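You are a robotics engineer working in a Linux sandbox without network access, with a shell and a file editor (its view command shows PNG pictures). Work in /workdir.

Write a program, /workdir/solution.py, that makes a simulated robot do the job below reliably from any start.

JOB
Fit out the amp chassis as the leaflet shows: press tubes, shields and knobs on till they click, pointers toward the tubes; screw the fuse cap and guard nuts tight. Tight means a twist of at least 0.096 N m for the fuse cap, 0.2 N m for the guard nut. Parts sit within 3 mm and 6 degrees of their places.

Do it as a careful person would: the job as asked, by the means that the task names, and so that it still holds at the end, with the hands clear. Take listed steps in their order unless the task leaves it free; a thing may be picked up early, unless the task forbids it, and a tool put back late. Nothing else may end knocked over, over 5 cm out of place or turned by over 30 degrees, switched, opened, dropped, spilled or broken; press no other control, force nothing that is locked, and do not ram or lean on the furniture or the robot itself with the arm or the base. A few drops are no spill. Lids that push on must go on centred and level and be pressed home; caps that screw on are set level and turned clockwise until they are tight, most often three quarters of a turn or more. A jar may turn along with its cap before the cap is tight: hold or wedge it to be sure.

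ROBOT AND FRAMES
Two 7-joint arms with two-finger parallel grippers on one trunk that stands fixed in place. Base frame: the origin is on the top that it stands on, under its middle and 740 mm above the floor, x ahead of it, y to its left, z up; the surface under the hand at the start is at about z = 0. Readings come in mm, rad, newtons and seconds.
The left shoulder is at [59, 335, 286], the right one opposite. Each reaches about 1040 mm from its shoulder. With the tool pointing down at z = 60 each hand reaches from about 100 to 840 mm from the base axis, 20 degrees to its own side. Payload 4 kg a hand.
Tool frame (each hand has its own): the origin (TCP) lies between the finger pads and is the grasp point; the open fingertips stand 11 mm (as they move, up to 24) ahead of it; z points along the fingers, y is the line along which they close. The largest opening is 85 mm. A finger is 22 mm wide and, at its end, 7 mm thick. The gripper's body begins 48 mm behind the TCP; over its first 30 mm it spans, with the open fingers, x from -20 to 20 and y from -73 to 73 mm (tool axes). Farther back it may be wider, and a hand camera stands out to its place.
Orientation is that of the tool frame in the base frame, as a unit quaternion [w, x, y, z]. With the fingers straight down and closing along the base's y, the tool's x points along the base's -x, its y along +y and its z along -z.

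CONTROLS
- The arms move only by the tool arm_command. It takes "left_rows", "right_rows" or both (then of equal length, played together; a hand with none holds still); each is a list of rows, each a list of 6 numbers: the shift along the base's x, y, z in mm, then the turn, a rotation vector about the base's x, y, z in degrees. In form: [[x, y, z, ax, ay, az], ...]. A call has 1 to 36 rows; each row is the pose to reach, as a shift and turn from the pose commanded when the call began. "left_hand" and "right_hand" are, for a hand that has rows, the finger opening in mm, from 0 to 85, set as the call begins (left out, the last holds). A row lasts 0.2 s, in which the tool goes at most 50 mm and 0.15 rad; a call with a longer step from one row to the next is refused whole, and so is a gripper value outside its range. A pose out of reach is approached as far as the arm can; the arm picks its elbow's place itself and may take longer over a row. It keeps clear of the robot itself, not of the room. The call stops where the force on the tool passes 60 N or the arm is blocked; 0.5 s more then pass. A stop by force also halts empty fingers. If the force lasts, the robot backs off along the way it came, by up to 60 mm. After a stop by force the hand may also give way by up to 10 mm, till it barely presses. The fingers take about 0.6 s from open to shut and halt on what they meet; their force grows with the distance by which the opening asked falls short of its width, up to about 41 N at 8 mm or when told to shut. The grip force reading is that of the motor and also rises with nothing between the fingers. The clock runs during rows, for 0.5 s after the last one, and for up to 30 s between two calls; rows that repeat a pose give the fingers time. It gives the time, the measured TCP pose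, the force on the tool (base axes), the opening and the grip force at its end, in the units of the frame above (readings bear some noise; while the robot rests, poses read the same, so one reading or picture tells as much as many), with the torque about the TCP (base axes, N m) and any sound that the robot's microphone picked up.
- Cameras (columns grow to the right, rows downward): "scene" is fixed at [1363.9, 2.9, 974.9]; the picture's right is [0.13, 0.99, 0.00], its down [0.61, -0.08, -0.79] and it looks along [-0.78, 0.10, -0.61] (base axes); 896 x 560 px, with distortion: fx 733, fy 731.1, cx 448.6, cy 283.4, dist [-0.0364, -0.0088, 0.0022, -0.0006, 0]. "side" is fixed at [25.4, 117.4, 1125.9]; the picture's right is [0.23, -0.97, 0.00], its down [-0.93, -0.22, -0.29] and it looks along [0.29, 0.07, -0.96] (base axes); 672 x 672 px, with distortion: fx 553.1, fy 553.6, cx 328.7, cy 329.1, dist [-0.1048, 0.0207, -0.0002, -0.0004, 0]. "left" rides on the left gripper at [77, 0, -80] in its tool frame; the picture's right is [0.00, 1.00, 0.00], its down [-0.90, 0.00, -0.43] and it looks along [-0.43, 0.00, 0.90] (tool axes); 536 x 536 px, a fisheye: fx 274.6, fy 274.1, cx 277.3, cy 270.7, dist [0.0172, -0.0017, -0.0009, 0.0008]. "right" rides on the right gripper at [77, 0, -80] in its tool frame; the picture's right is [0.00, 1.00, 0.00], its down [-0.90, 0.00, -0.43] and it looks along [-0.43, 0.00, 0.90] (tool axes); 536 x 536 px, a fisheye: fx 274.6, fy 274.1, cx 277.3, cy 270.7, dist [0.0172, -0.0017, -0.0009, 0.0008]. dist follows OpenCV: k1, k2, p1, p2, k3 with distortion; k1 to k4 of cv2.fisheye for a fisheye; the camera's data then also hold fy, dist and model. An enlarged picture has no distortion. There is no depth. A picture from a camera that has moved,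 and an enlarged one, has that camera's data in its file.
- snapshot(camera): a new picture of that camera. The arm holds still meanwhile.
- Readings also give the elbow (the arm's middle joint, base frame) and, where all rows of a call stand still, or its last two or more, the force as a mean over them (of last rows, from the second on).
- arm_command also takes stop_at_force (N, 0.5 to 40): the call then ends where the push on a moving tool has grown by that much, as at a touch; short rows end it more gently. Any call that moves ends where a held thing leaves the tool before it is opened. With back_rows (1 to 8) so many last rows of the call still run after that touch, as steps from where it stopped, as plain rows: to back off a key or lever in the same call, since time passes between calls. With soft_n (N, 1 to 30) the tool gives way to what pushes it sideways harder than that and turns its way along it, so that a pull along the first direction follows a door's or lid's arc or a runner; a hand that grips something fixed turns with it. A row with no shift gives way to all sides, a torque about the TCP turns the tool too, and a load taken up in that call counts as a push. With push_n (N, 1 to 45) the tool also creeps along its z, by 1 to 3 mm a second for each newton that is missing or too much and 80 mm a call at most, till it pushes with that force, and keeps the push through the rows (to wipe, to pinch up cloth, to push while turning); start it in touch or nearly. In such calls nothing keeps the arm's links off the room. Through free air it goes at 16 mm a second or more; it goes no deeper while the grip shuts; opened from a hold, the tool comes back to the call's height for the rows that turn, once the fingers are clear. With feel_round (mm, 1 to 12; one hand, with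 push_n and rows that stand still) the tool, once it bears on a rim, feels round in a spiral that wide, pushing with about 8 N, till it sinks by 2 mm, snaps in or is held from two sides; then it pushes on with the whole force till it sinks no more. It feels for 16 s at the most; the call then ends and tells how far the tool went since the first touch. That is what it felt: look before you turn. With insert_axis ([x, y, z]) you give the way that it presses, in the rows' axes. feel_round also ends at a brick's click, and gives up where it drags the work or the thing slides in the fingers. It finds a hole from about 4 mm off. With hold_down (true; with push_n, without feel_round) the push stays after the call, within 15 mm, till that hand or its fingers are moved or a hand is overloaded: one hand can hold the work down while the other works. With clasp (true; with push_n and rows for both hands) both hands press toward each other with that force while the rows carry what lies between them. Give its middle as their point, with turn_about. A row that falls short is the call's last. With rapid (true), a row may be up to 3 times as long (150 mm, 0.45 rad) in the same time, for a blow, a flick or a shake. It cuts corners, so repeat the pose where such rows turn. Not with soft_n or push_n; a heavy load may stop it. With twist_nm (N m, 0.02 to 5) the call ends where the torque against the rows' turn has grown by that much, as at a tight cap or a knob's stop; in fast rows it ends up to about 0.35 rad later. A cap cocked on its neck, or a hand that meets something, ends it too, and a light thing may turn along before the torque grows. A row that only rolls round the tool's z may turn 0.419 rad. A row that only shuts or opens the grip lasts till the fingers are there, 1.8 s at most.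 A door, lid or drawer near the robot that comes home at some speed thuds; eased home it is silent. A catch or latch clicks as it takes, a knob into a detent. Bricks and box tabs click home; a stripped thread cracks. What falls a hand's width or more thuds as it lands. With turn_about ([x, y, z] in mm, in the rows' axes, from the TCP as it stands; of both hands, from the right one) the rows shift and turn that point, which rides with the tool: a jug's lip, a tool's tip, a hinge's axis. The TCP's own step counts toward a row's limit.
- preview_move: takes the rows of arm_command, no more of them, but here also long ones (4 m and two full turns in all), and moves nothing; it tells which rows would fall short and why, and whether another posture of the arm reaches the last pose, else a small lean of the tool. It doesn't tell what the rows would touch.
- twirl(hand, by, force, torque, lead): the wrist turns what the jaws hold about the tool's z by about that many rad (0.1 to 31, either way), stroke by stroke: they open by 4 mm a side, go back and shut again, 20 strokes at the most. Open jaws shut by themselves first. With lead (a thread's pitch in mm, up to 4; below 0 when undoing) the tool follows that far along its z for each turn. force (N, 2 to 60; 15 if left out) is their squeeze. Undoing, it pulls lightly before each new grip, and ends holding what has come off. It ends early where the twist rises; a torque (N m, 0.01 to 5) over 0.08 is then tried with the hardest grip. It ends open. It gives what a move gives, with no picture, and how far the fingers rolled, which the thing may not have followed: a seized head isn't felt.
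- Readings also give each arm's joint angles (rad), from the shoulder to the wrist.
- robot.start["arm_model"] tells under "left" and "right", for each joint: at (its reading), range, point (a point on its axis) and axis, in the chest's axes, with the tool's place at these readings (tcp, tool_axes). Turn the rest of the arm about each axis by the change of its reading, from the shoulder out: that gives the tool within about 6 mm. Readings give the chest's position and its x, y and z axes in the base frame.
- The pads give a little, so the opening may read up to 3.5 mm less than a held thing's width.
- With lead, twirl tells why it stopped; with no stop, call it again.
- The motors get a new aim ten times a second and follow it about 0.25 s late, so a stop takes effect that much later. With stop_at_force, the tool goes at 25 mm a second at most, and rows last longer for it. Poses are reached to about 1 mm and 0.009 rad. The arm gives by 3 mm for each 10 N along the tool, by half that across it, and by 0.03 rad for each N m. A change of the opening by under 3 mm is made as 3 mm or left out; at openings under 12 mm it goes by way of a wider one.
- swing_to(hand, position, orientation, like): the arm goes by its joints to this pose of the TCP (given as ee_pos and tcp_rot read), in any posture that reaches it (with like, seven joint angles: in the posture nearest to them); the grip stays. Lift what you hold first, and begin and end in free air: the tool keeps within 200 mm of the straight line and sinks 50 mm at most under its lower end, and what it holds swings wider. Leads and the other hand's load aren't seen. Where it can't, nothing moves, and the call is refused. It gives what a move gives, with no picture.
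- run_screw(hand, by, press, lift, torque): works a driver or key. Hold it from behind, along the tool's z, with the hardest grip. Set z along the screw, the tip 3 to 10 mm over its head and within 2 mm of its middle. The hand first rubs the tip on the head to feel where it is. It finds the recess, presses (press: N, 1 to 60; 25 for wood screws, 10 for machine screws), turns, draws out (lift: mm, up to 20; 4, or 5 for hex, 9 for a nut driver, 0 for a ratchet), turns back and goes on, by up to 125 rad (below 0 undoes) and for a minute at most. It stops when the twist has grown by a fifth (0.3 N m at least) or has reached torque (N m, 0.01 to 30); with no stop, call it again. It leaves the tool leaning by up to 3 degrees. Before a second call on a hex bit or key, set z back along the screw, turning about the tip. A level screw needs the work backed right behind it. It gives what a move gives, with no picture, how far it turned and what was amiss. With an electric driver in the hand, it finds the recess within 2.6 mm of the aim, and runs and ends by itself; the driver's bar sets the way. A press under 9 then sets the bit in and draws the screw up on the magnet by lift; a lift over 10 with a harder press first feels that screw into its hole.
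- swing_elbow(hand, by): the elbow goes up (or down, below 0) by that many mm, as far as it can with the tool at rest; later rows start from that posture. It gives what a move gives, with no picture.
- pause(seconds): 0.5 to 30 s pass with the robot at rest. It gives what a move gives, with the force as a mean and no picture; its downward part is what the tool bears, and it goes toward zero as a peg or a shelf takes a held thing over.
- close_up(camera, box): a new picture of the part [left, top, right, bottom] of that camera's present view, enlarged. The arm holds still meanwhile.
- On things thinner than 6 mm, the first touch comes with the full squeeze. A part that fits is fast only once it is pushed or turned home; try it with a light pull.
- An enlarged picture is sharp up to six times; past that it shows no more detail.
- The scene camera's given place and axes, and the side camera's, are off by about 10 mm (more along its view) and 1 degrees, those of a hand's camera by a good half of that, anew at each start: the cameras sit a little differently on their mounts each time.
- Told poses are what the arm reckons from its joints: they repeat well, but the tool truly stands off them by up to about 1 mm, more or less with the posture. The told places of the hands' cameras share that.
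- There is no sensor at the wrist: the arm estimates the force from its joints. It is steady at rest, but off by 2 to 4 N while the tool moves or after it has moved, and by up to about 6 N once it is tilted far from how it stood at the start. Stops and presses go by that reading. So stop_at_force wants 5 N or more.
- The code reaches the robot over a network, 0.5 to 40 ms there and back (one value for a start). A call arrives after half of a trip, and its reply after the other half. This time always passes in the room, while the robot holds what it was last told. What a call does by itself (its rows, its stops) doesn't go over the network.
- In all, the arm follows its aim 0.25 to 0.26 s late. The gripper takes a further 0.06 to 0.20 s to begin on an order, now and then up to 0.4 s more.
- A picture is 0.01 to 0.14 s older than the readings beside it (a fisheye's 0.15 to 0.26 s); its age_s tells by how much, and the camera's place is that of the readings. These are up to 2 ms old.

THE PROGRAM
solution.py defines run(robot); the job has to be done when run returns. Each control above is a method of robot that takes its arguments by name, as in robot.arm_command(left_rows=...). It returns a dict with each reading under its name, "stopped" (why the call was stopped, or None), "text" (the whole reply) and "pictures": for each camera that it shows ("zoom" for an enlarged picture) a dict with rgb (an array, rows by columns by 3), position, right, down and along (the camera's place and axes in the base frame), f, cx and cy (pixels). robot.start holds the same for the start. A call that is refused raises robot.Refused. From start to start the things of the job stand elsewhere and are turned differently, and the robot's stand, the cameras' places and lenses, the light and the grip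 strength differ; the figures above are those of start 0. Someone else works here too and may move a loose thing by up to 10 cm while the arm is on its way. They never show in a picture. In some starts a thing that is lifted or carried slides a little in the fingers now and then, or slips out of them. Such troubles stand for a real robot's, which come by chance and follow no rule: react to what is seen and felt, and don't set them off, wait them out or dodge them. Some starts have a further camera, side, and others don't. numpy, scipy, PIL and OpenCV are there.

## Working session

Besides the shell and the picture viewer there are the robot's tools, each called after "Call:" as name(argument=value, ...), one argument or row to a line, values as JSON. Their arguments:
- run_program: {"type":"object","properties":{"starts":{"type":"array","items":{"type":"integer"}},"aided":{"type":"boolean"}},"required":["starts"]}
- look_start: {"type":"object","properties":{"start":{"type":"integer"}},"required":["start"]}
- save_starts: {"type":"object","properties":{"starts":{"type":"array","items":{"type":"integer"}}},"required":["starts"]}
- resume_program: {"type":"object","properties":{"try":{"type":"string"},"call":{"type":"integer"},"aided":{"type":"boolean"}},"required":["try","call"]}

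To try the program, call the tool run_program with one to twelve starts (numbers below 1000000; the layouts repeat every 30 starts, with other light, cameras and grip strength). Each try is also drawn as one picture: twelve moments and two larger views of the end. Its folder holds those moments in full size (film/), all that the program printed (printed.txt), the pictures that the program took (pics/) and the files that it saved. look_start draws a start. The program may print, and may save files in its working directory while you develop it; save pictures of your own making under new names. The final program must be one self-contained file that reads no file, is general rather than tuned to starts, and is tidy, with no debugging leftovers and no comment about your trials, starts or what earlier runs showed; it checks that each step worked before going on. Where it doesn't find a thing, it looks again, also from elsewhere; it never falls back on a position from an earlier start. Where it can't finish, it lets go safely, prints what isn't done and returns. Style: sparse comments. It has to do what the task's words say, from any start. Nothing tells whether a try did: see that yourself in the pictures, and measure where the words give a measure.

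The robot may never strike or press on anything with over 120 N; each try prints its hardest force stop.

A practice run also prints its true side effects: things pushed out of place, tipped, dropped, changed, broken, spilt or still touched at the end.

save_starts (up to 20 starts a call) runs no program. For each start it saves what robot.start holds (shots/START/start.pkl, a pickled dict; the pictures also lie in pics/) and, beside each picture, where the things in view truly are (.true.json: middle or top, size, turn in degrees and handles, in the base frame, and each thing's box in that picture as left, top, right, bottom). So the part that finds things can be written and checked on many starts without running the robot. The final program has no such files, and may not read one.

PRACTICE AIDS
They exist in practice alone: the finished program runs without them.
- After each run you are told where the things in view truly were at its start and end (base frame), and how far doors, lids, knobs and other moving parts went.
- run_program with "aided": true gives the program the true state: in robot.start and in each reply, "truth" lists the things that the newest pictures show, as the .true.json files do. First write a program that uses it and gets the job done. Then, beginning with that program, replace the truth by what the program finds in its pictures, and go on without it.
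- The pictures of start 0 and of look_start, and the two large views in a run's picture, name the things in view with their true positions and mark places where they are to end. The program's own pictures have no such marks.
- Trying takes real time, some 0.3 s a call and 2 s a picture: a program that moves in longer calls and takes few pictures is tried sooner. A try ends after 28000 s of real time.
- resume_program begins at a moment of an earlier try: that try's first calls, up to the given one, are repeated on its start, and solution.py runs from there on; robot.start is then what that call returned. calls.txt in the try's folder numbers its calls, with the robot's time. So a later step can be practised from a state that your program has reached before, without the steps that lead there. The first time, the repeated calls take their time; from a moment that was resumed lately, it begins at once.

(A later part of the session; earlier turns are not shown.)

View /workdir/view/ends029.png

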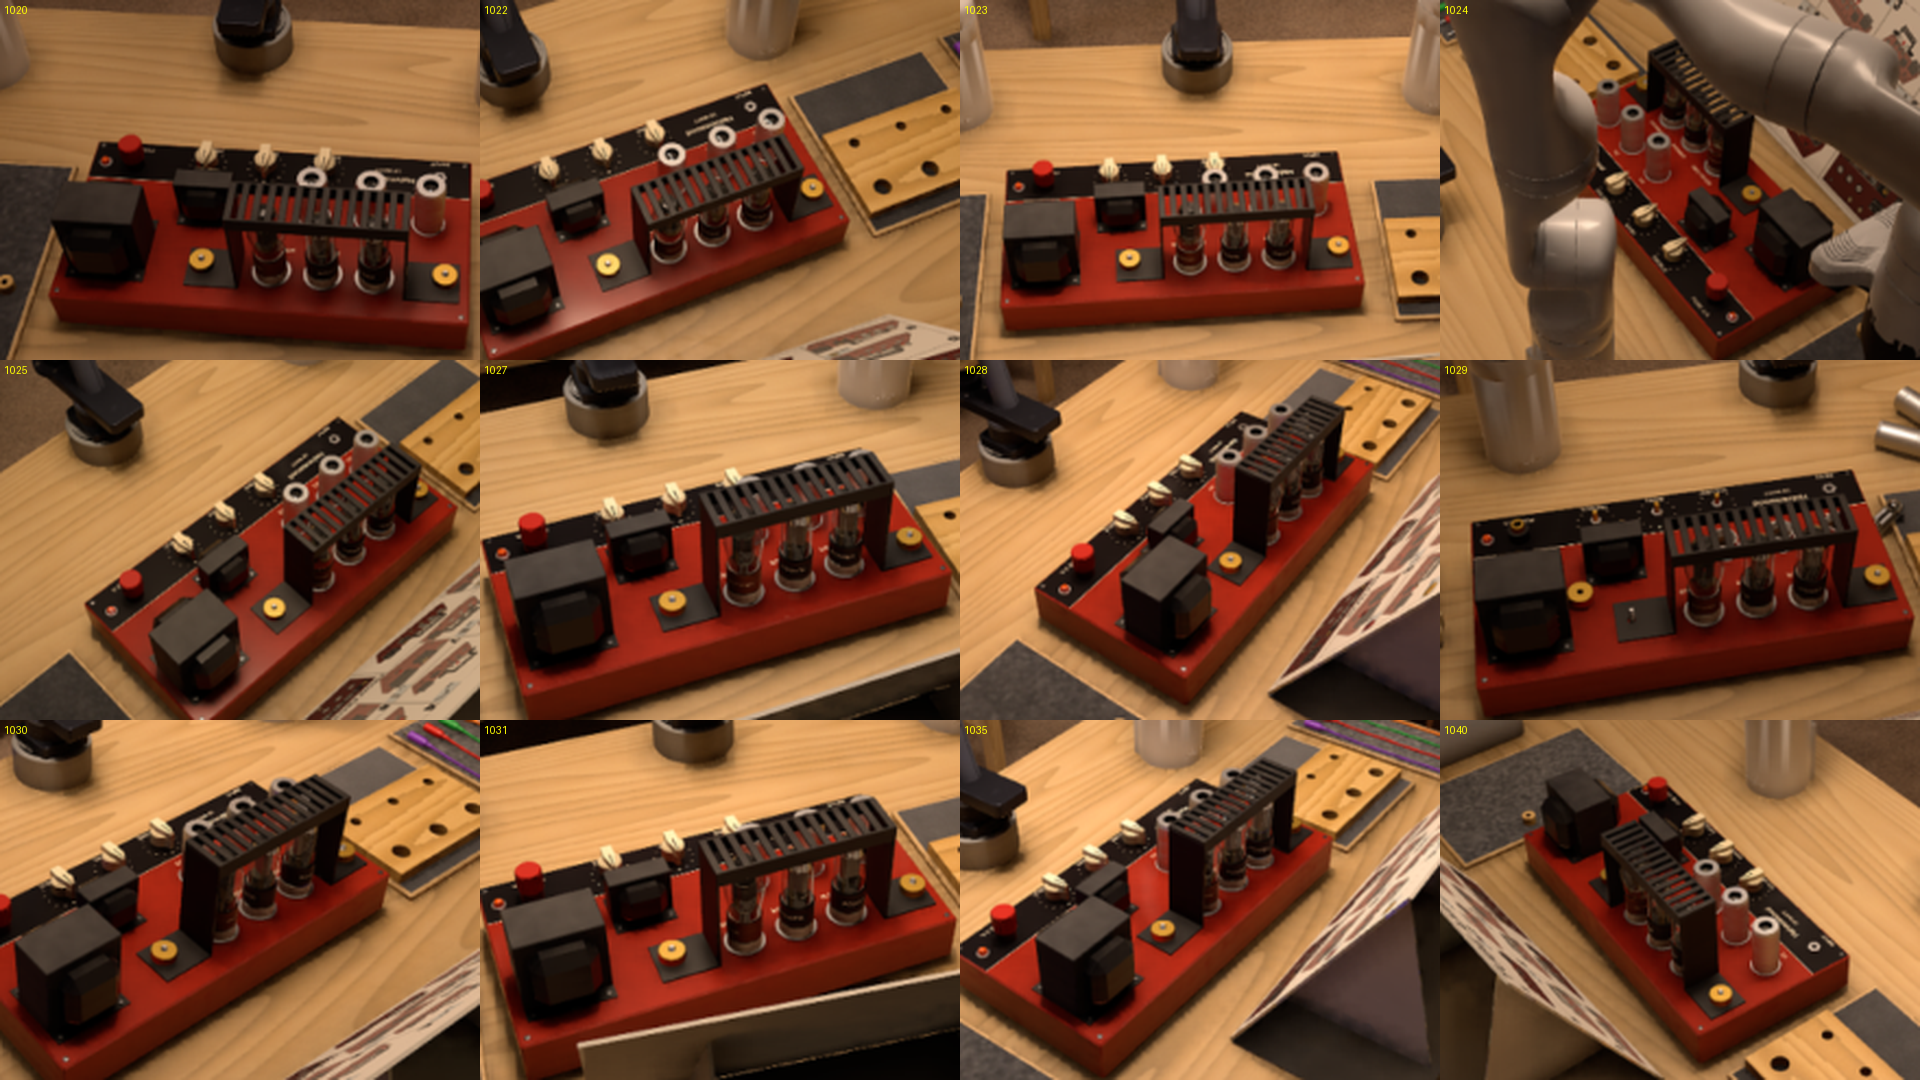

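```bash
cd /workdir/dev; cat p3_world.py; cat p4_arm.py
```

```text
# ---------------------------------------------------------------- things

def box(x0, x1, y0, y1, z0, z1):
    return (x0 + x1) / 2, (y0 + y1) / 2, (z0 + z1) / 2, (x1 - x0) / 2, (y1 - y0) / 2, (z1 - z0) / 2, 0


def post(z0, z1, r, x=0, y=0):
    return x, y, (z0 + z1) / 2, 0, 0, (z1 - z0) / 2, r


def ring(r, n, z=0.0, x=0.0, y=0.0):
    a = np.arange(n) * 2 * np.pi / n
    return np.column_stack([x + r * np.cos(a), y + r * np.sin(a), np.full(n, z)])


def lathe(*profile, at=(0, 0)):
    return np.vstack([ring(r, 24, z, *at) for z, r in profile])


def plate(x0, x1, y0, y1, z):
    corners = np.array([(x0, y0, z), (x1, y0, z), (x1, y1, z), (x0, y1, z)], float)
    return np.linspace(corners, np.roll(corners, 1, 0), 12, endpoint=False).reshape(-1, 3)


DECK = 54
OCTALS, COLLARS = [(58, 114), (58, 62), (58, 10)], [(-16, 45), (-16, 105), (-16, 165)]
STUDS, SHAFTS, HOLDER = [(58, 184), (58, -60)], [(-78, -80), (-78, -15), (-78, 50)], (-72, -160)

# A part's frame has its origin in its foot and z toward its top; a knob points along x.
# The leaflet's frame has z out of its face and x up the sheet.
SOLIDS = {
    "power tube": [post(0, 13, 10), post(13, 37, 16.5), post(37, 86, 15), post(86, 94, 10)],
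    "rectifier": [post(0, 13, 10), post(13, 52, 16.5), post(52, 80, 19), post(80, 103, 13)],
    "preamp tube": [post(0, 6, 6.5), post(6, 51, 10.5), post(51, 59, 6)],
    "shield": [post(0, 62.5, 16)],
    "guard nut": [post(0, 4, 7.5), post(4, 13, 12.5)],
    "fuse cap": [post(0, 23, 12.2)],
    "fuse": [post(0, 32, 3)],
    "knob": [post(0, 12, 11.5), post(0, 15, 10), box(-13, 6, -5.6, 5.6, 12, 21), box(6, 19, -3.5, 3.5, 1, 21)],
    "guard": [box(-23, 23, -85, 85, 100, 115), box(-23, 23, 82, 85, 0, 115), box(-23, 23, -85, -82, 0, 115),
              box(-23, 23, 85, 138, 0, 2), box(-23, 23, -138, -85, 0, 2)],
    "chassis": [box(-105, 105, -210, 210, 0, DECK), box(-2, 91, -198, -116, DECK, 129), box(-44, 5, -97, -39, DECK, 105),
                post(DECK, 68, 10, *HOLDER), post(68, 75, 6.5, *HOLDER),
                post(DECK, 64, 7, -72, -193), *[post(DECK, 68, 17, *s) for s in OCTALS],
                *[post(DECK, 72, 13, *s) for s in COLLARS], *[post(DECK, 74, 3, *s) for s in STUDS],
                *[post(DECK, 70, 3, *s) for s in SHAFTS]],
    "tube tray": [box(-110, 110, -98, 98, 0, 8), box(-30, 88, -95, 95, 8, 24)],
    "parts tray": [box(-145, 145, -93, 93, 0, 8), post(8, 21, 9, 30, 65)],
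    "cable tray": [box(-186, 186, -59, 59, 0, 8), box(-130, 130, -50, 50, 8, 13),
                   box(-172, -130, -55, 55, 8, 21), box(130, 172, -55, 55, 8, 21)],
    "bin": [box(-154, 154, -68, 68, 0, 100)],
    "leaflet": [box(-5, 305, -212, 212, -165, 0)],
    "table": [box(-2000, 2000, -2000, 2000, -100, 0)],
    "room": [box(-900, -330, -1500, 1500, 0, 1500), box(900, 1500, -1500, 1500, 0, 1500),
             box(-900, 1500, 950, 1500, 0, 1500), box(-900, 1500, -1500, -950, 0, 1500)],
    "unseen": [box(60, 900, -900, 900, 0, 135), box(470, 900, -900, 900, 0, 200), box(510, 900, -900, 900, 0, 285)],
    "trunk": [post(0, 100, 46, 5), box(-130, 45, -40, 40, 80, 140), box(-170, 0, -30, 30, 140, 700)],
}

POINTER = np.array([(x, s * y, 21) for x, y in ((-13, 5.3), (0, 5.6), (19, 1.2)) for s in (-1, 1)])

# What the network outlines of each thing: its layer, and points whose hull is the outline.
PIECES = {
    "power tube": [("power", lathe((13, 16.3), (37, 16.3), (80, 14.7), (90, 10), (94, 3))), ("foot", lathe((1, 10), (13, 10)))],
    "rectifier": [("rectifier", lathe((13, 16.3), (66.5, 18.8), (76.5, 17), (93.5, 12), (99.5, 8), (103, 2))),
                  ("foot", lathe((1, 10), (13, 10)))],
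    "preamp tube": [("preamp", lathe((6, 8), (8.5, 10.5), (46.5, 10.5), (51.5, 8), (55, 3))), ("foot", lathe((0, 6.5), (14, 6.5)))],
    "shield": [("shield", lathe((0, 15.7), (59, 15.7), (62.5, 14))), ("foot", lathe((0, 15.7), (13, 15.7))),
               ("top", lathe((62.5, 14)))],
    "guard nut": [("nut", lathe((4, 12.5), (13, 12.5))), ("foot", lathe((0, 7.5), (4, 7.5))), ("top", lathe((13, 12.5)))],
    "fuse cap": [("cap", lathe((0, 12), (23, 12.2))), ("foot", lathe((0, 12), (5, 12))), ("top", lathe((23, 11.5)))],
    "fuse": [("fuse", lathe((0, 3.2), (32, 3.2)))],
    "knob": [("knob", np.vstack([POINTER, POINTER[:4] - 9 * UP, POINTER[4:] - 20 * UP])), ("foot", lathe((0, 11.5), (12, 11.5))),
             ("top", POINTER)],
    "guard": [("guard", plate(-23, 23, -85, 85, 115)), ("flange", plate(-23, 23, 85, 138, 1.5)),
              ("flange", plate(-23, 23, -138, -85, 1.5))],
    "chassis": [("deck", plate(-105, 105, -210, 210, DECK)),
                *[("socket", lathe((56.2, 19.6), (68, 14), at=s)) for s in OCTALS],
                *[("socket", lathe((55, 17.6), (72, 13), at=s)) for s in COLLARS],
                *[("socket", lathe((55, 9), (70, 5), at=s)) for s in SHAFTS],
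                *[("socket", lathe((55, 4.5), (74, 4.5), at=s)) for s in STUDS],
                ("socket", lathe((55, 10), (66, 10), (75, 6.4), at=HOLDER))],
    "tube tray": [("felt", plate(-105, 105, -95, 95, 8)), ("block", plate(-30.3, 88.3, -95, 95, 23))],
    "parts tray": [("felt", plate(-140, 140, -90, 90, 8))],
    "cable tray": [("felt", plate(-180, 180, -56, 56, 8))],
    "bin": [("bin", plate(-151, 151, -64, 64, 83))],
    "leaflet": [("leaflet", plate(0, 301.5, -210.6, 210.6, 0))],
}
PARTS = {"power tube": 2, "rectifier": 1, "guard": 1, "guard nut": 2, "preamp tube": 3, "shield": 3, "fuse": 1, "fuse cap": 1, "knob": 3}
LAYERS = list(dict.fromkeys(layer for pieces in PIECES.values() for layer, _ in pieces)) + ["core"]
LEAFLET = frame((0, 0, 4.7), turn((0, 1, 0), -60.1))


class Thing:
    """Boxes and upright cylinders in a frame."""

    def __init__(self, kind, pose, solids=None):
        self.kind, self.pose = kind, pose
        self.solids = S = np.array(solids or SOLIDS[kind], float)
        half = S[:, 3:6] + S[:, 6:] * (1, 1, 0)
        self.lows, self.highs = S[:, :3] - half, S[:, :3] + half
        self.low, self.high = self.lows.min(0), self.highs.max(0)

    @property
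    def middle(self):
        return apply(self.pose, (0, 0, self.high[2] / 2))

    @property
    def axis(self):
        return self.pose[:3, 2]

    def bound(self, P):
        """The points in the thing's frame, and a lower bound on their distance."""
        L = (P - self.pose[:3, 3]) @ self.pose[:3, :3]
        out = np.maximum(self.low - L, L - self.high)
        return L, np.maximum(np.maximum(out[..., 0], out[..., 1]), out[..., 2])

    def distance(self, P, reach=90):
        """Signed distance of points, exact up to reach."""
        L, d = self.bound(P)
        near = d < reach
        if near.any():
            L, most = L[near], np.max(reach)
            S = self.solids[np.maximum(self.lows - L.max(0), L.min(0) - self.highs).max(1) < most, :, None]
            x, y, z = (np.abs(L[:, i] - S[:, i]) - S[:, 3 + i] for i in range(3))
            side = np.sqrt(np.maximum(x, 0) ** 2 + np.maximum(y, 0) ** 2) + np.minimum(np.maximum(x, y), 0) - S[:, 6]
            outside = np.sqrt(np.maximum(side, 0) ** 2 + np.maximum(z, 0) ** 2)
            d[near] = (outside + np.minimum(np.maximum(side, z), 0)).min(0, initial=most)
        return d

    def skin(self):
        """Points on the surface, in the thing's frame."""
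        out = []
        for x, y, z, a, b, c, r in self.solids:
            steps = [np.linspace(-h, h, int(h / 9) + 2) for h in (a, b, c)]
            flat = ring(r, 8) if r else list(itertools.product(*steps[:2]))
            out += [(x + p[0], y + p[1], z + h) for p in flat for h in steps[2]]
        return np.array(out)


def clearance(P, radii, things, reach=25):
    """The least gap between sets of balls and the things, exact up to reach."""
    gap = np.full(P.shape[:-2], float(reach))
    centre = P.mean(-2)
    size = (norm(P - centre[..., None, :]) + radii).max(-1)
    for thing in things:
        near = thing.bound(centre)[1] < size + reach
        if near.any():
            gap[near] = np.minimum(gap[near], (thing.distance(P[near], reach + radii) - radii).min(-1))
    return gap


def tip(width):
    """How far the fingertips stand ahead of the TCP."""
    return np.sqrt(57.5 ** 2 - (width / 2 - 5.7) ** 2) - 33


@functools.lru_cache(64)
def hand_balls(width):
    """The gripper as rows of x, y, z and radius in the tool frame."""
    w, t = width / 2, tip(width)
    finger = [(x, w + y, t - z, 0) for x in (-11, -4, 4, 11) for y in (0, 7.5) for z in (0, 6, 13, 21, 30)]
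    for a, b, x, r in (((w + 7, t - 12), (w + 7, t - 32), 6, 5.5), ((w + 14, t - 39), (w + 24, t - 47), 8, 8),
                       ((w + 24, t - 47), (53 + 0.24 * w, -62 - 0.56 * w), 8, 9), ((w + 4, t - 48), (13, -62), 12, 7.5)):
        finger += [(s * x, *p, r) for p in np.linspace(a, b, 3) for s in (-1, 1)]
    finger += [(0, 23, -68, 20), (0, 36, -88, 20), (-42, 5, -98.4, 14), (-42, 5, -108, 14), (58, 28, -155, 22)]
    body = [(0, 0, -68, 20), (80, 0, -94, 22), (80, 0, -104, 22), (50, 0, -112, 15), (58, 0, -155, 22),
            *[(*p, 12) for p in ring(28, 8, -111)], *[(0, 0, z, 42) for z in (-140, -170, -200)]]
    return np.vstack([finger, np.array(finger) * (1, -1, 1, 1), body])


# ---------------------------------------------------------------- arms

class Arm:
    """One arm with its gripper and camera: readings, moves, and ways that keep clear of the things."""

    def __init__(self, cell, name):
        self.cell, self.name = cell, name
        self.side = 1 if name == "left" else -1
        self.kin = Kinematics(cell.now["arm_model"][name], vec(*cell.now["chest position"]))
        self.lens = {k: cell.now["pictures"][name][k] for k in ("f", "cx", "cy")}
        self.mount, self.offsets, self.shift = MOUNT, [], np.zeros(3)
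        self.held = self.in_hand = self.gripped = None
        self.ordered, self.misses = self.told, 0
        x, y, z = self.kin.shoulder
        self.column = Thing("column", frame((x, y, 0)), [post(0, 34, 50), post(34, z - 100, 58), post(z - 100, z + 45, 62)])
        Q = self.kin.postures(frame((130, 700 * self.side, 400), turn(UP, 90 * self.side) @ DOWN), (-20, 20))[0]
        self.parked = min(Q, key=lambda q: self.kin.forward(q)[0][3, 0] - 100 * q[1] + norm(q - self.q))

    def read(self, key):
        return np.array(self.cell.now[self.name + "_" + key], float)

    @property
    def told(self):
        w, *xyz = self.read("tcp_rot")
        return frame(self.read("ee_pos"), Rotation.from_quat([*xyz, w]).as_matrix())

    @property
    def bias(self):
        return self.shift + (np.mean(self.offsets, 0) if self.offsets else 0)

    @property
    def pose(self):
        return shifted(self.told, self.bias)

    @property
    def aim(self):
        return shifted(self.ordered, self.bias)

    @property
    def q(self):
        return self.read("joint angles")

    @property
    def width(self):
        return float(self.read("width"))

    @property
    def load(self):
        return self.pose @ self.in_hand

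    def balls(self):
        rows = hand_balls(round(min(self.width, 85)))
        if self.held:
            P = apply(self.in_hand, self.held.skin())
            rows = np.vstack([rows, np.column_stack([P, np.zeros(len(P))])])
        return rows[:, :3], rows[:, 3]

    def as_things(self, q):
        P, _, R = self.kin.forward(q)
        links = [Thing("link", axis_frame(a, b - a), [post(-25, norm(b - a) + 50, 52)])
                 for a, b in ((self.kin.shoulder, P[3]), (P[3], P[5]))]
        hand = [box(-53, 98, -46, 46, -170, -76), box(-20, 20, -75, 75, -110, 25), post(-360, -100, 52)]
        shoulder = [post(-self.kin.shoulder[2], -100, 58), post(-100, 45, 78)]
        return [*links, Thing("hand", frame(P[7], R), hand), Thing("shoulder", frame(self.kin.shoulder), shoulder)]

    @property
    def other(self):
        return self.cell.arms[self.side > 0]

    def aside(self):
        return self.as_things(self.parked)

    def obstacles(self, skip=None):
        return self.cell.besides(skip) + self.other.as_things(self.other.q)

    def link_gap(self, Q, things):
        P = self.kin.forward(Q)[0]
        s = np.linspace(0, 1, 8)[:, None]
        wrist = P[..., 5:6, :] + (P[..., 7:, :] - P[..., 5:6, :]) * s[1:3]
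        links = [P[..., 3:4, :] + (P[..., k:k + 1, :] - P[..., 3:4, :]) * part for k, part in ((1, s[:5]), (5, s))]
        things = [t for t in things if t is not self.column]
        return clearance(np.concatenate([*links, wrist], -2), vec(64, 60, 54, 50, 50, 64, 60, 54, 48, 45, 45, 50, 54, 48, 44), things, 40)

    def gap(self, Q, things):
        """The least gap between the arm with its load and the things, for each posture."""
        (P, _, R), (B, radii) = self.kin.forward(Q), self.balls()
        return np.minimum(clearance(B @ R.swapaxes(-1, -2) + P[..., 7:, :], radii, things), self.link_gap(Q, things))

    def posture(self, poses, things, near=None):
        """The best posture at the first pose from which the tool can go on through the others, and its cost."""
        Q, swing = self.kin.postures(poses[0])
        if not len(Q) or not self.kin.spans(np.array(poses)).all():
            return None, np.inf
        slack, ok, follow = self.kin.slack(Q), np.ones(len(Q), bool), Q
        for T in poses[1:]:
            follow, reached = self.kin.track(follow, T)
            slack, ok = np.minimum(slack, self.kin.slack(follow)), ok & reached
        ok, room = ok & (slack > 0.1) & (Q[:, 1] > -0.5), np.zeros(len(Q))
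        if ok.any():
            room[ok] = np.minimum(self.link_gap(Q[ok], things), self.link_gap(follow[ok], things))
        if room.max() < 12:
            return None, np.inf
        away = np.abs(Q - (self.q if near is None else near))
        cost = 0.6 * swing + (0.25 if near is None else 0.5) * away.max(1) + 0.08 * away.sum(1) + 3 * np.maximum(0, 0.4 - slack)
        cost += np.where(room < 12, np.inf, np.maximum(0, 32 - room) / 8)
        best = cost.argmin()
        return self.kin.track(Q[best], poses[0])[0], cost[best]

    def route(self, goal):
        """Postures, joined by straight lines in the joints, that lead to the goal, or None; trees grow from both ends."""
        things, ends, rng = self.obstacles(), np.array([self.q, goal]), self.cell.rng
        tight = self.gap(ends, things)

        def advance(a, b):
            Q = np.linspace(a, b, int(np.abs(b - a).sum() / 0.05) + 2)
            need = np.minimum((tight - 2 + 25 * np.abs(Q[:, None] - ends).sum(2)).min(1), 20)
            for k in range(1, len(Q), 24):
                blocked = self.gap(Q[k:k + 24], things) < need[k:k + 24]
                if blocked.any():
                    return Q[max(k + blocked.argmax() - 4, 0)]
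            return b

        def moved(q, shift):
            P, _, R = self.kin.forward(q)
            for s in (0.33, 0.67, 1):
                q = self.kin.track(q, frame(P[7] + shift * s, R))[0]
            return q

        trees = [[[q]] for q in ends]
        for k in range(600):
            own, other = trees[k % 2], trees[1 - k % 2]
            if k < 9:
                aim = moved(own[0][0], UP * (0, 60, 130, 220, 300)[(k + 1) // 2])
            elif k % 3 == 0:
                aim = moved(own[rng.integers(len(own))][-1], rng.normal((0, 0, 80), 80))
            else:
                aim = ends[0] + rng.random(7) * (ends[1] - ends[0]) + rng.normal(size=7) * min(k / 100, 1.5)
            aim = np.clip(aim, np.maximum(self.kin.low + 0.1, (-9, -0.6, -9, 0.5, -9, -9, -9)), self.kin.high - 0.1)
            way = min(own, key=lambda way: norm(way[-1] - aim))
            own.append(way := [*way, advance(way[-1], aim)])
            back = min(other, key=lambda back: norm(back[-1] - way[-1]))
            other.append(back := [*back, advance(back[-1], way[-1])])
            if back[-1] is way[-1]:
                way, short = (way + back[-2::-1])[::-1 if k % 2 else 1], [0]
                while (i := short[-1]) < len(way) - 1:
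                    short.append(next(j for j in range(len(way) - 1, i, -1) if j == i + 1 or advance(way[i], way[j]) is way[j]))
                return [way[i] for i in short[1:]]
        return None

    def reach(self, goal):
        """Go to a posture by a free way, found anew whenever the arm strays from it; whether the arm got there."""
        P, _, R = self.kin.forward(goal)
        for _ in range(4):
            if not (way := self.route(goal)):
                break
            all(self.swing(q) for q in way)
            now, _, turned = self.kin.forward(self.q)
            if (norm(now - P)[[3, 7]] < (90, 12)).all() and norm(rotvec(R.T @ turned)) < 0.1:
                return True
        return False

    def travel(self, goal):
        if goal is None or not self.reach(goal):
            raise Trouble(f"the {self.name} arm does not get there")

    def swing(self, goal):
        """Go straight by the joints, in as few calls as the robot takes; whether they end at the goal."""
        start, reply = self.q, None
        if np.abs(goal - start).max() < 0.01:
            return True
        P, _, R = self.kin.forward(np.linspace(start, goal, 13))
        path, end = P[:, 7], frame(P[-1, 7] - self.bias, R[-1])
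        if norm(path - np.linspace(path[0], path[-1], 13)).max() < 160 and path[:, 2].min() > path[::12, 2].min() - 35:
            *xyz, w = Rotation.from_matrix(R[-1]).as_quat()
            with contextlib.suppress(Trouble):
                reply = self.cell.call("swing_to", hand=self.name, position=end[:3, 3].tolist(), orientation=[w, *xyz], like=goal.tolist())
        if reply:
            self.moved(reply, end)
        elif np.abs(goal - start).max() > 0.15:
            return self.swing((start + goal) / 2) and self.swing(goal)
        else:
            self.line(shifted(end, self.bias))
        return np.abs(goal - self.q).max() < 0.3 and norm(self.pose[:3, 3] - path[-1]) < 12

    def moved(self, reply, end):
        """Note the pose that the arm is now told to hold, and see that its load is still there."""
        off = norm(end[:3, 3] - self.told[:3, 3]) - 3 - norm(self.read("force"))
        self.ordered = self.told if reply["stopped"] or off > 0 else end
        if self.held and (self.width < self.gripped - 3 or "left the tool" in reply["text"]):
            self.cell.lost, self.held = Thing(self.held.kind, self.load), None
            raise Trouble(f"the {self.cell.lost.kind} slipped out of the fingers")

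    def through(self, poses, width=None, **options):
        """Move the tool through poses, one to a row; with a width, the fingers go there first. Whether it was stopped."""
        now = self.aim
        rows = [np.r_[T[:3, 3] - now[:3, 3], np.degrees(rotvec(T[:3, :3] @ now[:3, :3].T))].tolist() for T in poses]
        if width is not None:
            rows, options[self.name + "_hand"] = [[0] * 6] * 3 * bool(rows) + (rows or [[0] * 6]), float(np.clip(width, 0, 85))
        reply = self.cell.call("arm_command", **{self.name + "_rows": rows}, **options)
        self.moved(reply, self.told if "push_n" in options else shifted([now, *poses][-1], -self.bias))
        return bool(reply["stopped"])

    def line(self, T, step=40, **options):
        now = self.aim
        n = min(int(max(norm(T[:3, 3] - now[:3, 3]) / step, norm(rotvec(T[:3, :3] @ now[:3, :3].T)) / 0.14)) + 1, 33)
        return self.through([blend(now, T, (k + 1) / n) for k in range(n)], **options)

    def grip(self, width):
        if abs(width - self.width) > 2:
            self.through([], width)

    def sink(self, tool):
        """Go down toward a pose till the tool or its load touches something; how far above the pose it stays."""
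        for _ in range(2):
            if self.pose[2, 3] - tool[2, 3] < 1 or not self.line(tool, step=2, stop_at_force=6):
                break
        return self.pose[2, 3] - tool[2, 3]

    def press(self, most):
        """Push straight down, harder and harder, till a click is heard; then ease off."""
        top, start = self.pose[2, 3], self.read("force")[2]
        for _ in range(int(most / 2.5)):
            if self.cell.clicked or self.read("force")[2] - start > most or self.pose[2, 3] < top - 7:
                break
            self.line(lifted(self.aim, -2.2), step=1.2)
        self.line(lifted(self.aim, self.pose[2, 3] - self.aim[2, 3]), step=5)

    def picture(self, target, half=135):
        """An enlarged picture round a point, half a box wide in the camera's pixels."""
        X = apply(inv(self.pose @ self.mount), target)
        middle = vec(self.lens["cx"], self.lens["cy"]) + self.lens["f"] * np.arctan2(norm(X[:2]), X[2]) * unit(X[:2])
        u, v = np.clip(middle, half + 50, 486 - half).astype(int).tolist()
        shot = self.cell.call("close_up", camera=self.name, box=[u - half, v - half, u + half, v + half])["pictures"]["zoom"]
        axes = Rotation.from_matrix(np.column_stack([shot["right"], shot["down"], shot["along"]])).as_matrix()
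        tool = frame(shot["position"], axes) @ inv(MOUNT)
        self.offsets = self.offsets[-30:] + [tool[:3, 3] - self.told[:3, 3]]
        return View(shot["rgb"], shot["f"], vec(shot["cx"], shot["cy"]), shifted(tool, self.shift), self.mount, X[2], self.width)

    def look(self, targets, distance, earlier=(), half=135):
        """Pictures of the points, each from a side unlike the ones before."""
        self.cell.make_way(self)
        views, things, (B, radii) = [], self.obstacles(), self.balls()
        choices = np.array(list(itertools.product(range(0, 360, 24), (-14, 2, 18), (0, 50, 120))), float)
        R = spin(2, np.radians(choices[:, 0])) @ spin(1, np.radians(choices[:, 1])) @ DOWN
        sight = R @ MOUNT[:3, :3] @ vec(0, np.sin(AIM), np.cos(AIM))
        for target in np.array(targets, float):
            eyes = target - sight * (distance + choices[:, 2:])
            places = eyes - R @ MOUNT[:3, 3]
            others = [t for t in things if t.distance(target[None]) > 4]
            hidden = clearance(target - sight[:, None] * np.arange(20, 200, 12)[:, None], 0, others) < 5
            cost = choices[:, 2] / 70 + 4 * hidden + angle(R[:, :, 0], self.pose[:3, 0]) / 200
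            for view in [*earlier, *views]:
                cost += 3 * np.exp(-(angle(eyes - target, view.eye - target) / 24) ** 2)
                cost += 0.4 * np.exp(-(angle(R[:, :, 0], view.tool[:3, 0]) / 40) ** 2)
            options = []
            for k in np.argsort(cost):
                if clearance((B @ R[k].T + places[k])[None], radii, things)[0] > 22:
                    q, effort = self.posture([frame(places[k], R[k])], things)
                    options += [(cost[k] + effort, q)] * (q is not None)
                if len(options) == 8:
                    break
            if any(self.reach(q) for _, q in sorted(options, key=lambda option: option[0])[:3]):
                views.append(self.picture(target, half))
        return views
```

```bash
cd /workdir/dev; cat dry.py; cat tumble.py; cat x3.py; cat x4.py; cat patch.py; cat sub.py; cat build.py
```

```text
# plan-level dry run on the labelled layouts: dry.py layouts...
import os,sys,glob,pickle,time,traceback; os.environ['OPENBLAS_NUM_THREADS']='1'; sys.path.insert(0,'/workdir/dev')
for _p in ('p1_core','p2_cam','p3_world','p5_sight','p4_arm','p6_plan','p7_job','fake'): exec(compile(open(f'/workdir/dev/{_p}.py').read(),_p,'exec'))
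np.set_printoptions(precision=0,suppress=True,linewidth=170)
SC=pickle.load(open('/workdir/dev/scenes.pkl','rb')); RUNS=sorted(SC,key=lambda d:int(d.split('start')[1])%30); V=os.environ.get('V')
class FakeView:
    def __init__(s,rgb,f,c,tool,mount,*a): s.tool=tool; s.eye=(tool@mount)[:3,3]
    def suited(s,k): return s
View=FakeView
def fit(t,*a,**k): t.sureness=1; return t
def survey(c):
    for t in L:
        if t['kind'] not in PARTS: c.fixed[t['kind']]=Thing(t['kind'],t['pose'])
        elif t['span'][0]==0:
            T=t['pose'] if t['pose'] is not None else axis_frame(t['c'],turn((0,1,0),t['tilt'])@UP)@frame((0,0,-Thing(t['kind'],np.eye(4)).high[2]/2))
            if t.get('est') and clearance(T[None,None,:3,3]+2*UP,0,[Thing(u['kind'],u['pose']) for u in L if u['kind'] not in PARTS])[0]<0: T=lifted(T,8)
            c.loose.append(fit(Thing(t['kind'],T)))
    del c.fixed['unseen']
Cell.survey=survey; find_flat=lambda *a:None; Cell.take_in=lambda *a:None
_grip=Arm.grip
def grip(s,w):
    _grip(s,w)
    if sys._getframe(1).f_code.co_name=='pick' and w<sys._getframe(1).f_locals['hold'].width: s.cell.now[s.name+'_width']=s.cell.robot.now[s.name+'_width']=w+10
Arm.grip=grip
_through=Arm.through
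def through(s,p,width=None,**k):
    r=_through(s,p,width,**k)
    if width==0 and sys._getframe(1).f_code.co_name=='roll': s.cell.now[s.name+'_width']=s.cell.robot.now[s.name+'_width']=24
    return r
Arm.through=through
def press(s,most): s.cell.clicked=True
Arm.press=press
def sink(s,T):
    s.line(lifted(T,4*(sys._getframe(1).f_code.co_name!="put_down"))); return 4
Arm.sink=sink
TIGHT=-1
_put=put_down
def put_down(arm,g):
    p=arm.held; _put(arm,g); lean=angle(p.axis,UP)
    if lean<50: p.pose=nudged(p.pose,np.r_[0,0,0,-unit(np.cross(UP,p.axis))*np.radians(lean)],p.middle)
    elif p.kind=='knob':
        up=max((unit(vec(*u)*(1,s,1)) for u in [(-.553,.833,0),(.54,.84,0),(-.2,.795,-.574),(.988,0,.156),(0,0,-1)] for s in(1,-1)),key=lambda u:u@p.pose[2,:3]); a=p.pose[:3,:3]@up
        p.pose=nudged(p.pose,np.r_[0,0,0,unit(np.cross(a,UP))*np.radians(angle(a,UP))],p.middle)
    elif p.kind=='guard nut' and lean<110: p.pose=nudged(p.pose,np.r_[0,0,0,unit(np.cross(UP,p.axis))*np.radians(90-lean)],p.middle)
    floor=8*any(t.distance(p.middle[None]*(1,1,0)+4*UP)[0]<0 for t in arm.cell.fixed.values()); p.pose=lifted(p.pose,floor-apply(p.pose,p.skin())[:,2].min())
def wrapped(name,f):
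    g=globals()[name]
    def w(*a,**k): t0=time.process_time(); f(*a,**k); return g(*a,**k)
    globals()[name]=w
ev=[]
_bp=best_push
def best_push(a,p,t,y,b):
    r=_bp(a,p,t,y,b)
    if V and r: ev.append(f'{p.middle} {r[3]}'); pickle.dump(dict(part=(p.kind,p.pose),loose=[(t.kind,t.pose) for t in a[0].cell.loose],done=a[0].cell.done,step=(p.kind,SEATS[p.kind].places[-1])),open(f'/tmp/stuck{n}.pkl','wb'))
    if r: ev.append(f'{"ROLL" if r[4] else "PUSH"}{"!"*bool(y)} {p.kind} {norm(r[3]):.0f}')
    return r
wrapped('put_down',lambda arm,g:ev.append(f'PUT {arm.held.kind} t{angle(arm.held.axis,UP):.0f}>{angle(g.poses[0,:3,2],UP):.0f} s{angle(arm.in_hand[:3,2],-UP):.0f} w{arm.gripped:.0f}'+(f' {arm.held.middle} > {g.poses[0][:3,3]}' if V else '')))
if V: wrapped('pick',lambda c,p:ev.append(f'\n {p.part.kind} {p.arm.name} s{p.grasp.hold.slant} w{p.grasp.hold.width} c{p.cost:.1f}'))
_route=Arm.route
def route(s,goal):
    w=_route(s,goal)
    if w is None and V:
        T=s.obstacles(); ev.append(f"noroute {s.name} {sys._getframe(2).f_code.co_name} {s.pose[:3,3]}>{s.kin.forward(goal)[0][7]} dq{np.degrees(goal-s.q)}"+' '.join(f"{t.kind}{g}" for t in T if (g:=s.gap(np.array([s.q,goal]),[t])).min()<12))
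    return w
Arm.route=route
_print=print
def print(*a):
    if not str(a[0]).startswith('All'): ev.append('!! '+str(a[0])[:70])
    if str(a[0]).startswith('there is no way'):
        f=a[0].__traceback__.tb_next.tb_frame.f_locals; c=f['cell']; pickle.dump(dict(part=(f['part'].kind,f['part'].pose),loose=[(t.kind,t.pose) for t in c.loose],done=c.done,step=(f['kind'],f['place'])),open(f'/tmp/stuck{n}.pkl','wb')); raise KeyError('stuck')
for n in map(int,sys.argv[1:]):
    L=SC[RUNS[n]]; r=Fake(n); t0=time.process_time(); ev.clear()
    try: run(r)
    except KeyError: pass
    except Exception: ev.append(traceback.format_exc()[-700:])
    _print(n,f"robot {r.now['t']:.0f} cpu {time.process_time()-t0:.0f}",'; '.join(k+(f' x{m}' if (m:=len(list(g)))>1 else '') for k,g in itertools.groupby(ev)),flush=True)

def restore(n):
    global L
    L=SC[RUNS[n]]; c=Cell(Fake(n)); c.survey(); S=pickle.load(open(f'/tmp/stuck{n}.pkl','rb')); c.loose=[fit(Thing(*t)) for t in S['loose']]; c.done=S['done']; part=min(c.loose,key=lambda t:norm(t.pose-S['part'][1]).sum())
    kind,place=S['step']; seat=SEATS[kind]; home=c.seated(kind,place)
    return c,part,Goal(home.pose@symmetries(kind),seat.over-seat.home,seat.slant)
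def topview(c,part,R=220,s=1.5):
    g=np.arange(-R,R,1/s); P=np.dstack([*np.meshgrid(g,g,indexing='ij'),np.zeros((len(g),len(g)))])*-1+part.middle*(1,1,0); im=np.zeros(P.shape,'u1')
    for z in (2,6,12,20,28,40,52,70,100,140,200):
        for t in c.things: im[t.distance(P+z*UP,1)<0]=(0,0,255) if t is part else (0,200,255) if t in c.loose else [60+min(z*2,190)]*3
    e=-(apply(part.pose,(0,0,part.high[2]))-part.middle)[:2]*s+R*s; cv2.circle(im,(int(e[1]),int(e[0])),3,(255,255,255),-1)
    return im
# dry run of tumbled small parts: tumble.py kind layouts...
import sys; kind=sys.argv[1]; lay=list(map(int,sys.argv[2:])); sys.argv=sys.argv[:1]
exec(open('/workdir/dev/dry.py').read())
UPS={'knob':[(-.553,.833,0),(.54,.84,0),(-.2,.795,-.574),(.988,0,.156),(0,0,-1)],'guard nut':[(1,0,0),(0,0,-1)],'fuse cap':[(1,0,0),(0,0,-1)],'fuse':[(1,0,0)],'shield':[(0,0,-1)],'preamp tube':[(1,0,0)]}[kind]
steps=[(k,p) for k,s in SEATS.items() for p in s.places]; step=[s for s in steps if s[0]==kind][-1]
for n in lay:
  for up in UPS:
    L=SC[RUNS[n]]; r=Fake(n); c=Cell(r); c.survey(); rng=np.random.default_rng(n+int(up[0]*100)+1000); c.done=steps[:steps.index(step)]; c.loose=[p for p in c.loose if list(SEATS).index(p.kind)>list(SEATS).index(kind)]; ev.clear(); t0=time.process_time()
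    for _ in range(200):
        deck=rng.random()<.4; p=apply(c.chassis.pose,np.r_[rng.uniform(-100,100),rng.uniform(-200,200),DECK] if deck else np.r_[rng.uniform(-200,200),rng.uniform(-450,250),8*rng.integers(2)])
        t=fit(Thing(kind,frame(p,turn(UP,rng.uniform(0,360))@axis_frame(UP,unit(vec(*up)))[:3,:3].T))); t.pose=lifted(t.pose,p[2]-apply(t.pose,t.skin())[:,2].min()); P=apply(t.pose,t.skin())
        if clearance(P[None],0,c.things)[0]>-.5 and clearance(P[None]-UP,0,c.things)[0]<0 and t.middle[0]>130: break
    c.loose.append(t); where=apply(inv(c.chassis.pose),t.middle)
    try: carry_out(c,step)
    except KeyError: pass
    except Exception: ev.append(traceback.format_exc()[-700:])
    _print(n,up,where,step in c.done,f"robot {r.now['t']:.0f} cpu {time.process_time()-t0:.0f}",'; '.join(k+(f' x{m}' if (m:=len(list(g)))>1 else '') for k,g in itertools.groupby(ev))[:330],flush=True)
# recovery practice: drop each small part once on the way, and skip the tubes and shields
D.extra=False; D.drops=collections.Counter()
_insert=insert
def insert(cell,arm,kind,goal):
    rng,th=cell.rng,cell.things; key=kind,len(cell.done)
    if kind in SMALL and not D.drops[key]:
        D.drops[key]+=1
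        for n in range(900):
            s=rng.uniform(.1,.9); zone=(1-s)*arm.pose[:3,3]+s*goal.poses[0,:3,3]+np.r_[rng.uniform(-40,40,2),0]; zone[2]=0
            while min(t.distance(zone[None])[0] for t in th)<1: zone[2]+=2
            R=turn(UP,rng.uniform(0,360))@turn(np.r_[rng.normal(size=2),0],rng.uniform(40-n/30,72))@DOWN; T=frame(zone+UP*rng.uniform(30,70),R)@frame(-apply(arm.in_hand,(0,0,10)))
            if zone[2]<60 and hand_gap(T[None],50,th)[0]>7 and (q:=arm.posture([T],th+arm.other.aside)[0]) is not None and np.abs(q-arm.q).max()<1.4+n/100: break
        arm.travel(q); cell.lost,arm.held=Thing(kind,arm.load),None; arm.through([arm.aim]*6,50)
        raise Trouble(f'DROPPED {kind} at {cell.lost.middle}')
    _insert(cell,arm,kind,goal)
_carry2=_carry
def carry_out(c,step):
    if not D.drops: c.rng=np.random.default_rng(int(abs(c.arms[0].lens['f'])*1000))
    if step[0] in('power tube','rectifier','preamp tube','shield'): c.skipped=1; return True
    if c.now['t']<4300: log('X step',step,_carry2(c,step))
    return True
# righting practice: drop a small part so that it tumbles, fetch it again, and so on
D.extra=False; D.practice=False
class Fetched(Exception): pass
_insert=insert
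def insert(cell,arm,kind,goal):
    if D.practice: raise Fetched(arm,goal)
    _insert(cell,arm,kind,goal)
_bp=best_plan
def best_plan(arms,part,options,goal,things,enough=12):
    if D.practice and goal.slant==45 and enough==12 and part.axis[2]>.9: return _bp(arms,part,[g for g in options if g.hold.slant==45],goal,things,3) or _bp(arms,part,options,goal,things)
    return _bp(arms,part,options,goal,things,enough)
def drop(cell,arm,kind,goal):
    rng,th=cell.rng,cell.things; tray=cell.fixed['parts tray'].middle
    for n in range(3000):
        s=rng.uniform(0,.75); zone=(1-s)*tray+s*goal.poses[0,:3,3]+np.r_[rng.uniform(-70,70,2),0]; zone[2]=0
        while min(t.distance(zone[None])[0] for t in th)<1: zone[2]+=2
        R=turn(UP,rng.uniform(0,360))@turn(np.r_[rng.normal(size=2),0],rng.uniform(60-n/80,80))@DOWN; T=frame(zone+UP*rng.uniform(22,45+n/60),R)@frame(-apply(arm.in_hand,(0,0,10)))
        if kind=='guard nut' and angle((T@arm.in_hand)[:3,2],UP)<120-n/40: continue
        if zone[2]<60 and hand_gap(T[None],50,th)[0]>5 and (q:=arm.posture([T],th+arm.other.aside)[0]) is not None and np.abs(q-arm.q).max()<1.6+n/200: break
    arm.travel(q); cell.lost,arm.held=Thing(kind,arm.load),None; arm.through([arm.aim]*6,50); log('!! DROPPED',kind,cell.lost.middle)
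_likely=Cell.likely
def likely(s,kind):
    L=_likely(s,kind); T=[p for p in L if p.axis[2]<.5]
    return T if T and D.practice and sys._getframe(1).f_code.co_name=='seek' and sys._getframe(2).f_code.co_name=='find' else L
Cell.likely=likely
def practise(c,step,n,until):
    D.practice=True
    for k in range(n+1):
        if c.now['t']>until: break
        t=c.now['t']
        try: _carry(c,step); log('X step',step,False); break
        except Fetched as f:
            log('X step',step,True); arm,goal=f.args
            try:
                if k<n and c.now['t']<until-100: drop(c,arm,step[0],goal)
                else: break
            except Trouble as e: log('!!',e)
    D.practice=False
    try: recover(c)
    except Trouble as e: log('!!',e)
def job(robot):
    c=Cell(robot); c.survey(); c.rng=np.random.default_rng(int(abs(c.arms[0].lens['f'])*1000))
    practise(c,('knob',SHAFTS[0]),7,1900); practise(c,('guard nut',STUDS[1]),3,c.now['t']+800); practise(c,('fuse',HOLDER),3,c.now['t']+700); print('All done')
_run=job; PATIENCE=700
import os,pickle,time,builtins,traceback,sys
np.set_printoptions(precision=1,suppress=True,linewidth=200)
_NAME={'power tube':'power tube','rectifier tube':'rectifier','preamp tube':'preamp tube','tube shield':'shield','guard nut':'guard nut','fuse cap':'fuse cap','fuse':'fuse','pointer knob':'knob','tube guard':'guard'}
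class D: cell=None; shots=[]; n=0; truth=[]; f=None; extra=True; cpu=0; last=None
def log(*a):
    if D.f is None: D.f=open('log.txt','w'); os.makedirs('im',exist_ok=True)
    builtins.print(f"{D.n} {D.cell.now['t']:.0f}" if D.cell else '',*a,file=D.f,flush=True)
def print(*a):
    log('!!',*a)
    if str(a[0]).startswith(('Not','All')): builtins.print(*a,D.cell.now['t'])
def versus(kind,T):
    c=apply(T,(3*(kind=='knob'),0,Thing(kind,T).high[2]/2)); L=[t for t in D.truth if _NAME.get(t['name'])==kind]; own=f'{c} t{angle(T[:3,2],UP):.1f}'
    if not L: return own
    t=min(L,key=lambda t:norm(c-t['centre'])); d=c-t['centre']
    if kind=='knob' and norm(d)>20: return own
    return own+f" err{d} dt{angle(T[:3,2],UP)-t['tilt']:.1f}"+(f" dyaw{(yaw_of(T)-t['yaw'])%180-90:.1f}" if kind in('knob','guard') else '')
_call=Cell.call
def call(s,name,**k):
    D.cell=s; cpu=time.process_time()-D.cpu
    try: r=_call(s,name,**k)
    except Trouble as e: log('REFUSED',name,e,np.array(k.get('like',0))); raise
    D.n+=1; D.truth=r.get('truth',D.truth); D.last=r; h=k.get('hand') or ('left' if 'left_rows' in k else 'right' if 'right_rows' in k else None)
    if h:
        arm=s.arms[HANDS.index(h)]; who=[f.name for f in traceback.extract_stack()[-14:-1] if f.name not in('call','through','line','swing','reach','travel','w','<genexpr>')][-2:]
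        note=[l[:150] for l in r['text'].split('\n') if l.startswith(('heard','stopped','fingers','felt','feel','note','since'))]
        if who[-1:]==['roll'] or who[:1]==['screw']: note.append(str([(t['centre'][2],t['yaw']) for t in D.truth if t['name'] in('guard nut','fuse cap') and norm(np.array(t['centre'])-arm.pose[:3,3])<40]))
        log('  ',name[:5],h[0],*who,arm.pose[:3,3],'d',arm.pose[:3,3]-(np.array(k['position'])+arm.bias if 'position' in k else arm.aim[:3,3]+k[h+'_rows'][-1][:3]),'F',arm.read('force'),f"Mz{arm.read('ft_torque')[2]:.2f} w{arm.width}",*note,'| '+versus(arm.held.kind,arm.load) if arm.held else '',f'cpu{cpu:.0f}' if cpu>3 else '')
        if k.get('feel_round') or name=='twirl': log('TEXT',[l for l in r['text'].split('\n') if not l.startswith(('left_','right_','t:','chest'))])
    D.cpu=time.process_time()
    return r
Cell.call=call
def keep(z,**k):
    c=D.cell; cv2.imwrite(f'im/{len(D.shots)}.jpg',z['rgb'][...,::-1],[cv2.IMWRITE_JPEG_QUALITY,96,cv2.IMWRITE_JPEG_SAMPLING_FACTOR,cv2.IMWRITE_JPEG_SAMPLING_FACTOR_444])
    D.shots.append(dict(k,f=z['f'],c=vec(z['cx'],z['cy'])-.5,call=D.n,t=c.now['t'],truth=D.truth,loose=[(p.kind,p.pose,getattr(p,'sureness',0)) for p in c.loose],done=list(c.done),held=[(a.held.kind,a.load,a.name) for a in c.arms if a.held],arms=[(a.pose,a.width,a.q) for a in c.arms]))
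    if len(D.shots)%10==0: dump()
def dump():
    c=D.cell; pickle.dump(dict(shots=D.shots,fixed={k:t.pose for k,t in c.fixed.items()},mount={a.name:a.mount for a in c.arms},shift={a.name:a.shift for a in c.arms}),open('shots.pkl','wb'))
_picture=Arm.picture
def picture(s,target,half=135):
    v=_picture(s,target,half); tag=[f.name for f in traceback.extract_stack()[-6:-1] if f.name not in('look','w','picture')][-1]
    keep(D.last['pictures']['zoom'],hand=s.name,tool=shifted(v.tool,-s.shift),w=s.width,tag=tag,target=np.array(target)); log('   pic',len(D.shots)-1,tag)
    return v
Arm.picture=picture
def scene(target,tag,half=70):
    S=D.cell.robot.start['pictures']['scene']; R=np.column_stack([S['right'],S['down'],S['along']]); X=(target+20*UP-S['position'])@R; u,v=(X[:2]/X[2]*S['f']+(S['cx'],S['cy'])).astype(int).tolist()
    z=D.cell.call('close_up',camera='scene',box=[u-half,v-half,u+half,v+half])['pictures']['zoom']
    keep(z,hand='scene',tool=frame(z['position'],Rotation.from_matrix(np.column_stack([z['right'],z['down'],z['along']])).as_matrix()),w=85,tag=tag,target=np.array(target))
def wrapped(owner,name,before=None,after=None):
    f=owner[name] if isinstance(owner,dict) else getattr(owner,name)
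    def w(*a,**k):
        if before: before(*a,**k)
        r=f(*a,**k)
        if after: after(r,*a,**k)
        return r
    owner.__setitem__(name,w) if isinstance(owner,dict) else setattr(owner,name,w)
G=globals()
wrapped(G,'install',lambda c,k,p:log('== install',k,p))
wrapped(G,'relocate',lambda c,p,*g:log('== relocate',p.kind),lambda r,*a:log('== relocated',r))
wrapped(G,'best_push',None,lambda r,a,p,*t:log('== push',p.kind,r and (r[0].name,r[2][:3,3],r[3],r[4])))
wrapped(G,'pick',lambda c,p:log(f'== pick {p.arm.name} slant{p.grasp.hold.slant:.0f} w{p.grasp.hold.width:.0f} open{p.grasp.opening:.0f} tilt{tilt(p.grasp.tool):.0f} cost{p.cost:.1f} hold',p.grasp.hold.pose[:3,3]))
wrapped(G,'screw',lambda c,p,*h:log('== screw',p.kind))
wrapped(G,'press_on_top',lambda c,p,h:log('== top',p.kind))
wrapped(Cell,'closer',None,lambda r,c,p:log('== closer',p.kind,p.middle,'->',r and f'{versus(r.kind,r.pose)} s{r.sureness:.2f}'))
wrapped(Cell,'survey',None,lambda r,c:log('== survey',c.chassis.pose[:2,3],yaw_of(c.chassis.pose),[a.shift for a in c.arms],*[f'\n     {p.kind} {versus(p.kind,p.pose)} s{p.sureness:.2f}' for p in c.loose]))
wrapped(G,'bring',None,lambda r,a,g:D.extra and a.picture(a.load[:3,3],150))
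_let_go=let_go
def let_go(arm,opening=None):
    part=arm.held
    if part: log(f'== release lean{angle(arm.load[:3,2],UP):.0f} tilt{tilt(arm.pose):.0f}')
    _let_go(arm,opening)
    if part and D.extra: arm.picture(part.middle,150)
wrapped(Cell,'check_seat',lambda c,h:log('== check',c.chassis.pose[:2,3]),lambda r,c,h:log('== checked',c.chassis.pose[:2,3]))
_carry=carry_out
def carry_out(c,step): return c.now['t']<4200 and _carry(c,step)
PATIENCE=1000
_run=run
def run(robot):
    try: _run(robot)
    except Exception: log(traceback.format_exc()); builtins.print(traceback.format_exc()[-600:])
    finally:
        if D.cell: dump()
        for t in D.truth: log('END',t['name'],t['centre'],t['tilt'],t['yaw'])
def sub(p,a,b):
    p='/workdir/dev/'+p+'.py' if '/' not in p else p
    s=open(p).read(); assert s.count(a)==1,(p,a,s.count(a)); open(p,'w').write(s.replace(a,b))
def span(p,a,b,new):
    p='/workdir/dev/'+p+'.py' if '/' not in p else p
    s=open(p).read(); assert s.count(a)==1,(p,a,s.count(a)); i=s.index(a); j=s.index(b,i+1) if b else len(s); open(p,'w').write(s[:i]+new+s[j:])
# build.py net q [dev|final] [extra patch files]
import sys,pickle,lzma,base64,io,textwrap; sys.path.insert(0,'/workdir/dev')
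from nn import *
def quant(w,q):
    step=np.float32(w.std()/q*(.25 if w.size<3000 else 1)); step=max(step,np.float32(abs(w).max()/127)); return np.clip(np.round(w/step),-127,127),step
net,q,mode=sys.argv[1],float(sys.argv[2]),sys.argv[3]; P=pickle.load(open(net,'rb')); b=io.BytesIO()
for i in range(0,len(P),2):
    k,step=quant(P[i],q); b.write(np.r_[step,P[i+1]].astype('<f4').tobytes()); b.write(np.round(base(i,k)).astype('i1').tobytes())
blob=base64.b85encode(lzma.compress(b.getvalue(),filters=[dict(id=lzma.FILTER_LZMA2,preset=9,lc=0,lp=0,pb=0)])).decode()
src='"""Fit out the amp chassis: tubes, guard and nuts, shields, fuse and cap, knobs."""\n\n'+''.join(open(f'/workdir/dev/{p}.py').read() for p in('p1_core','p2_cam','p3_world','p5_sight','p4_arm','p6_plan','p7_job'))
src+='\n\n# The network\'s weights, packed.\nWEIGHTS = """\n'+'\n'.join(blob[i:i+128] for i in range(0,len(blob),128))+'\n"""\n'
if mode!='final':
    for f in ['patch.py']+sys.argv[4:]: src+='\n'+open('/workdir/dev/'+f).read()
open('/workdir/solution.py','w').write(src); print(len(blob),len(src))
```

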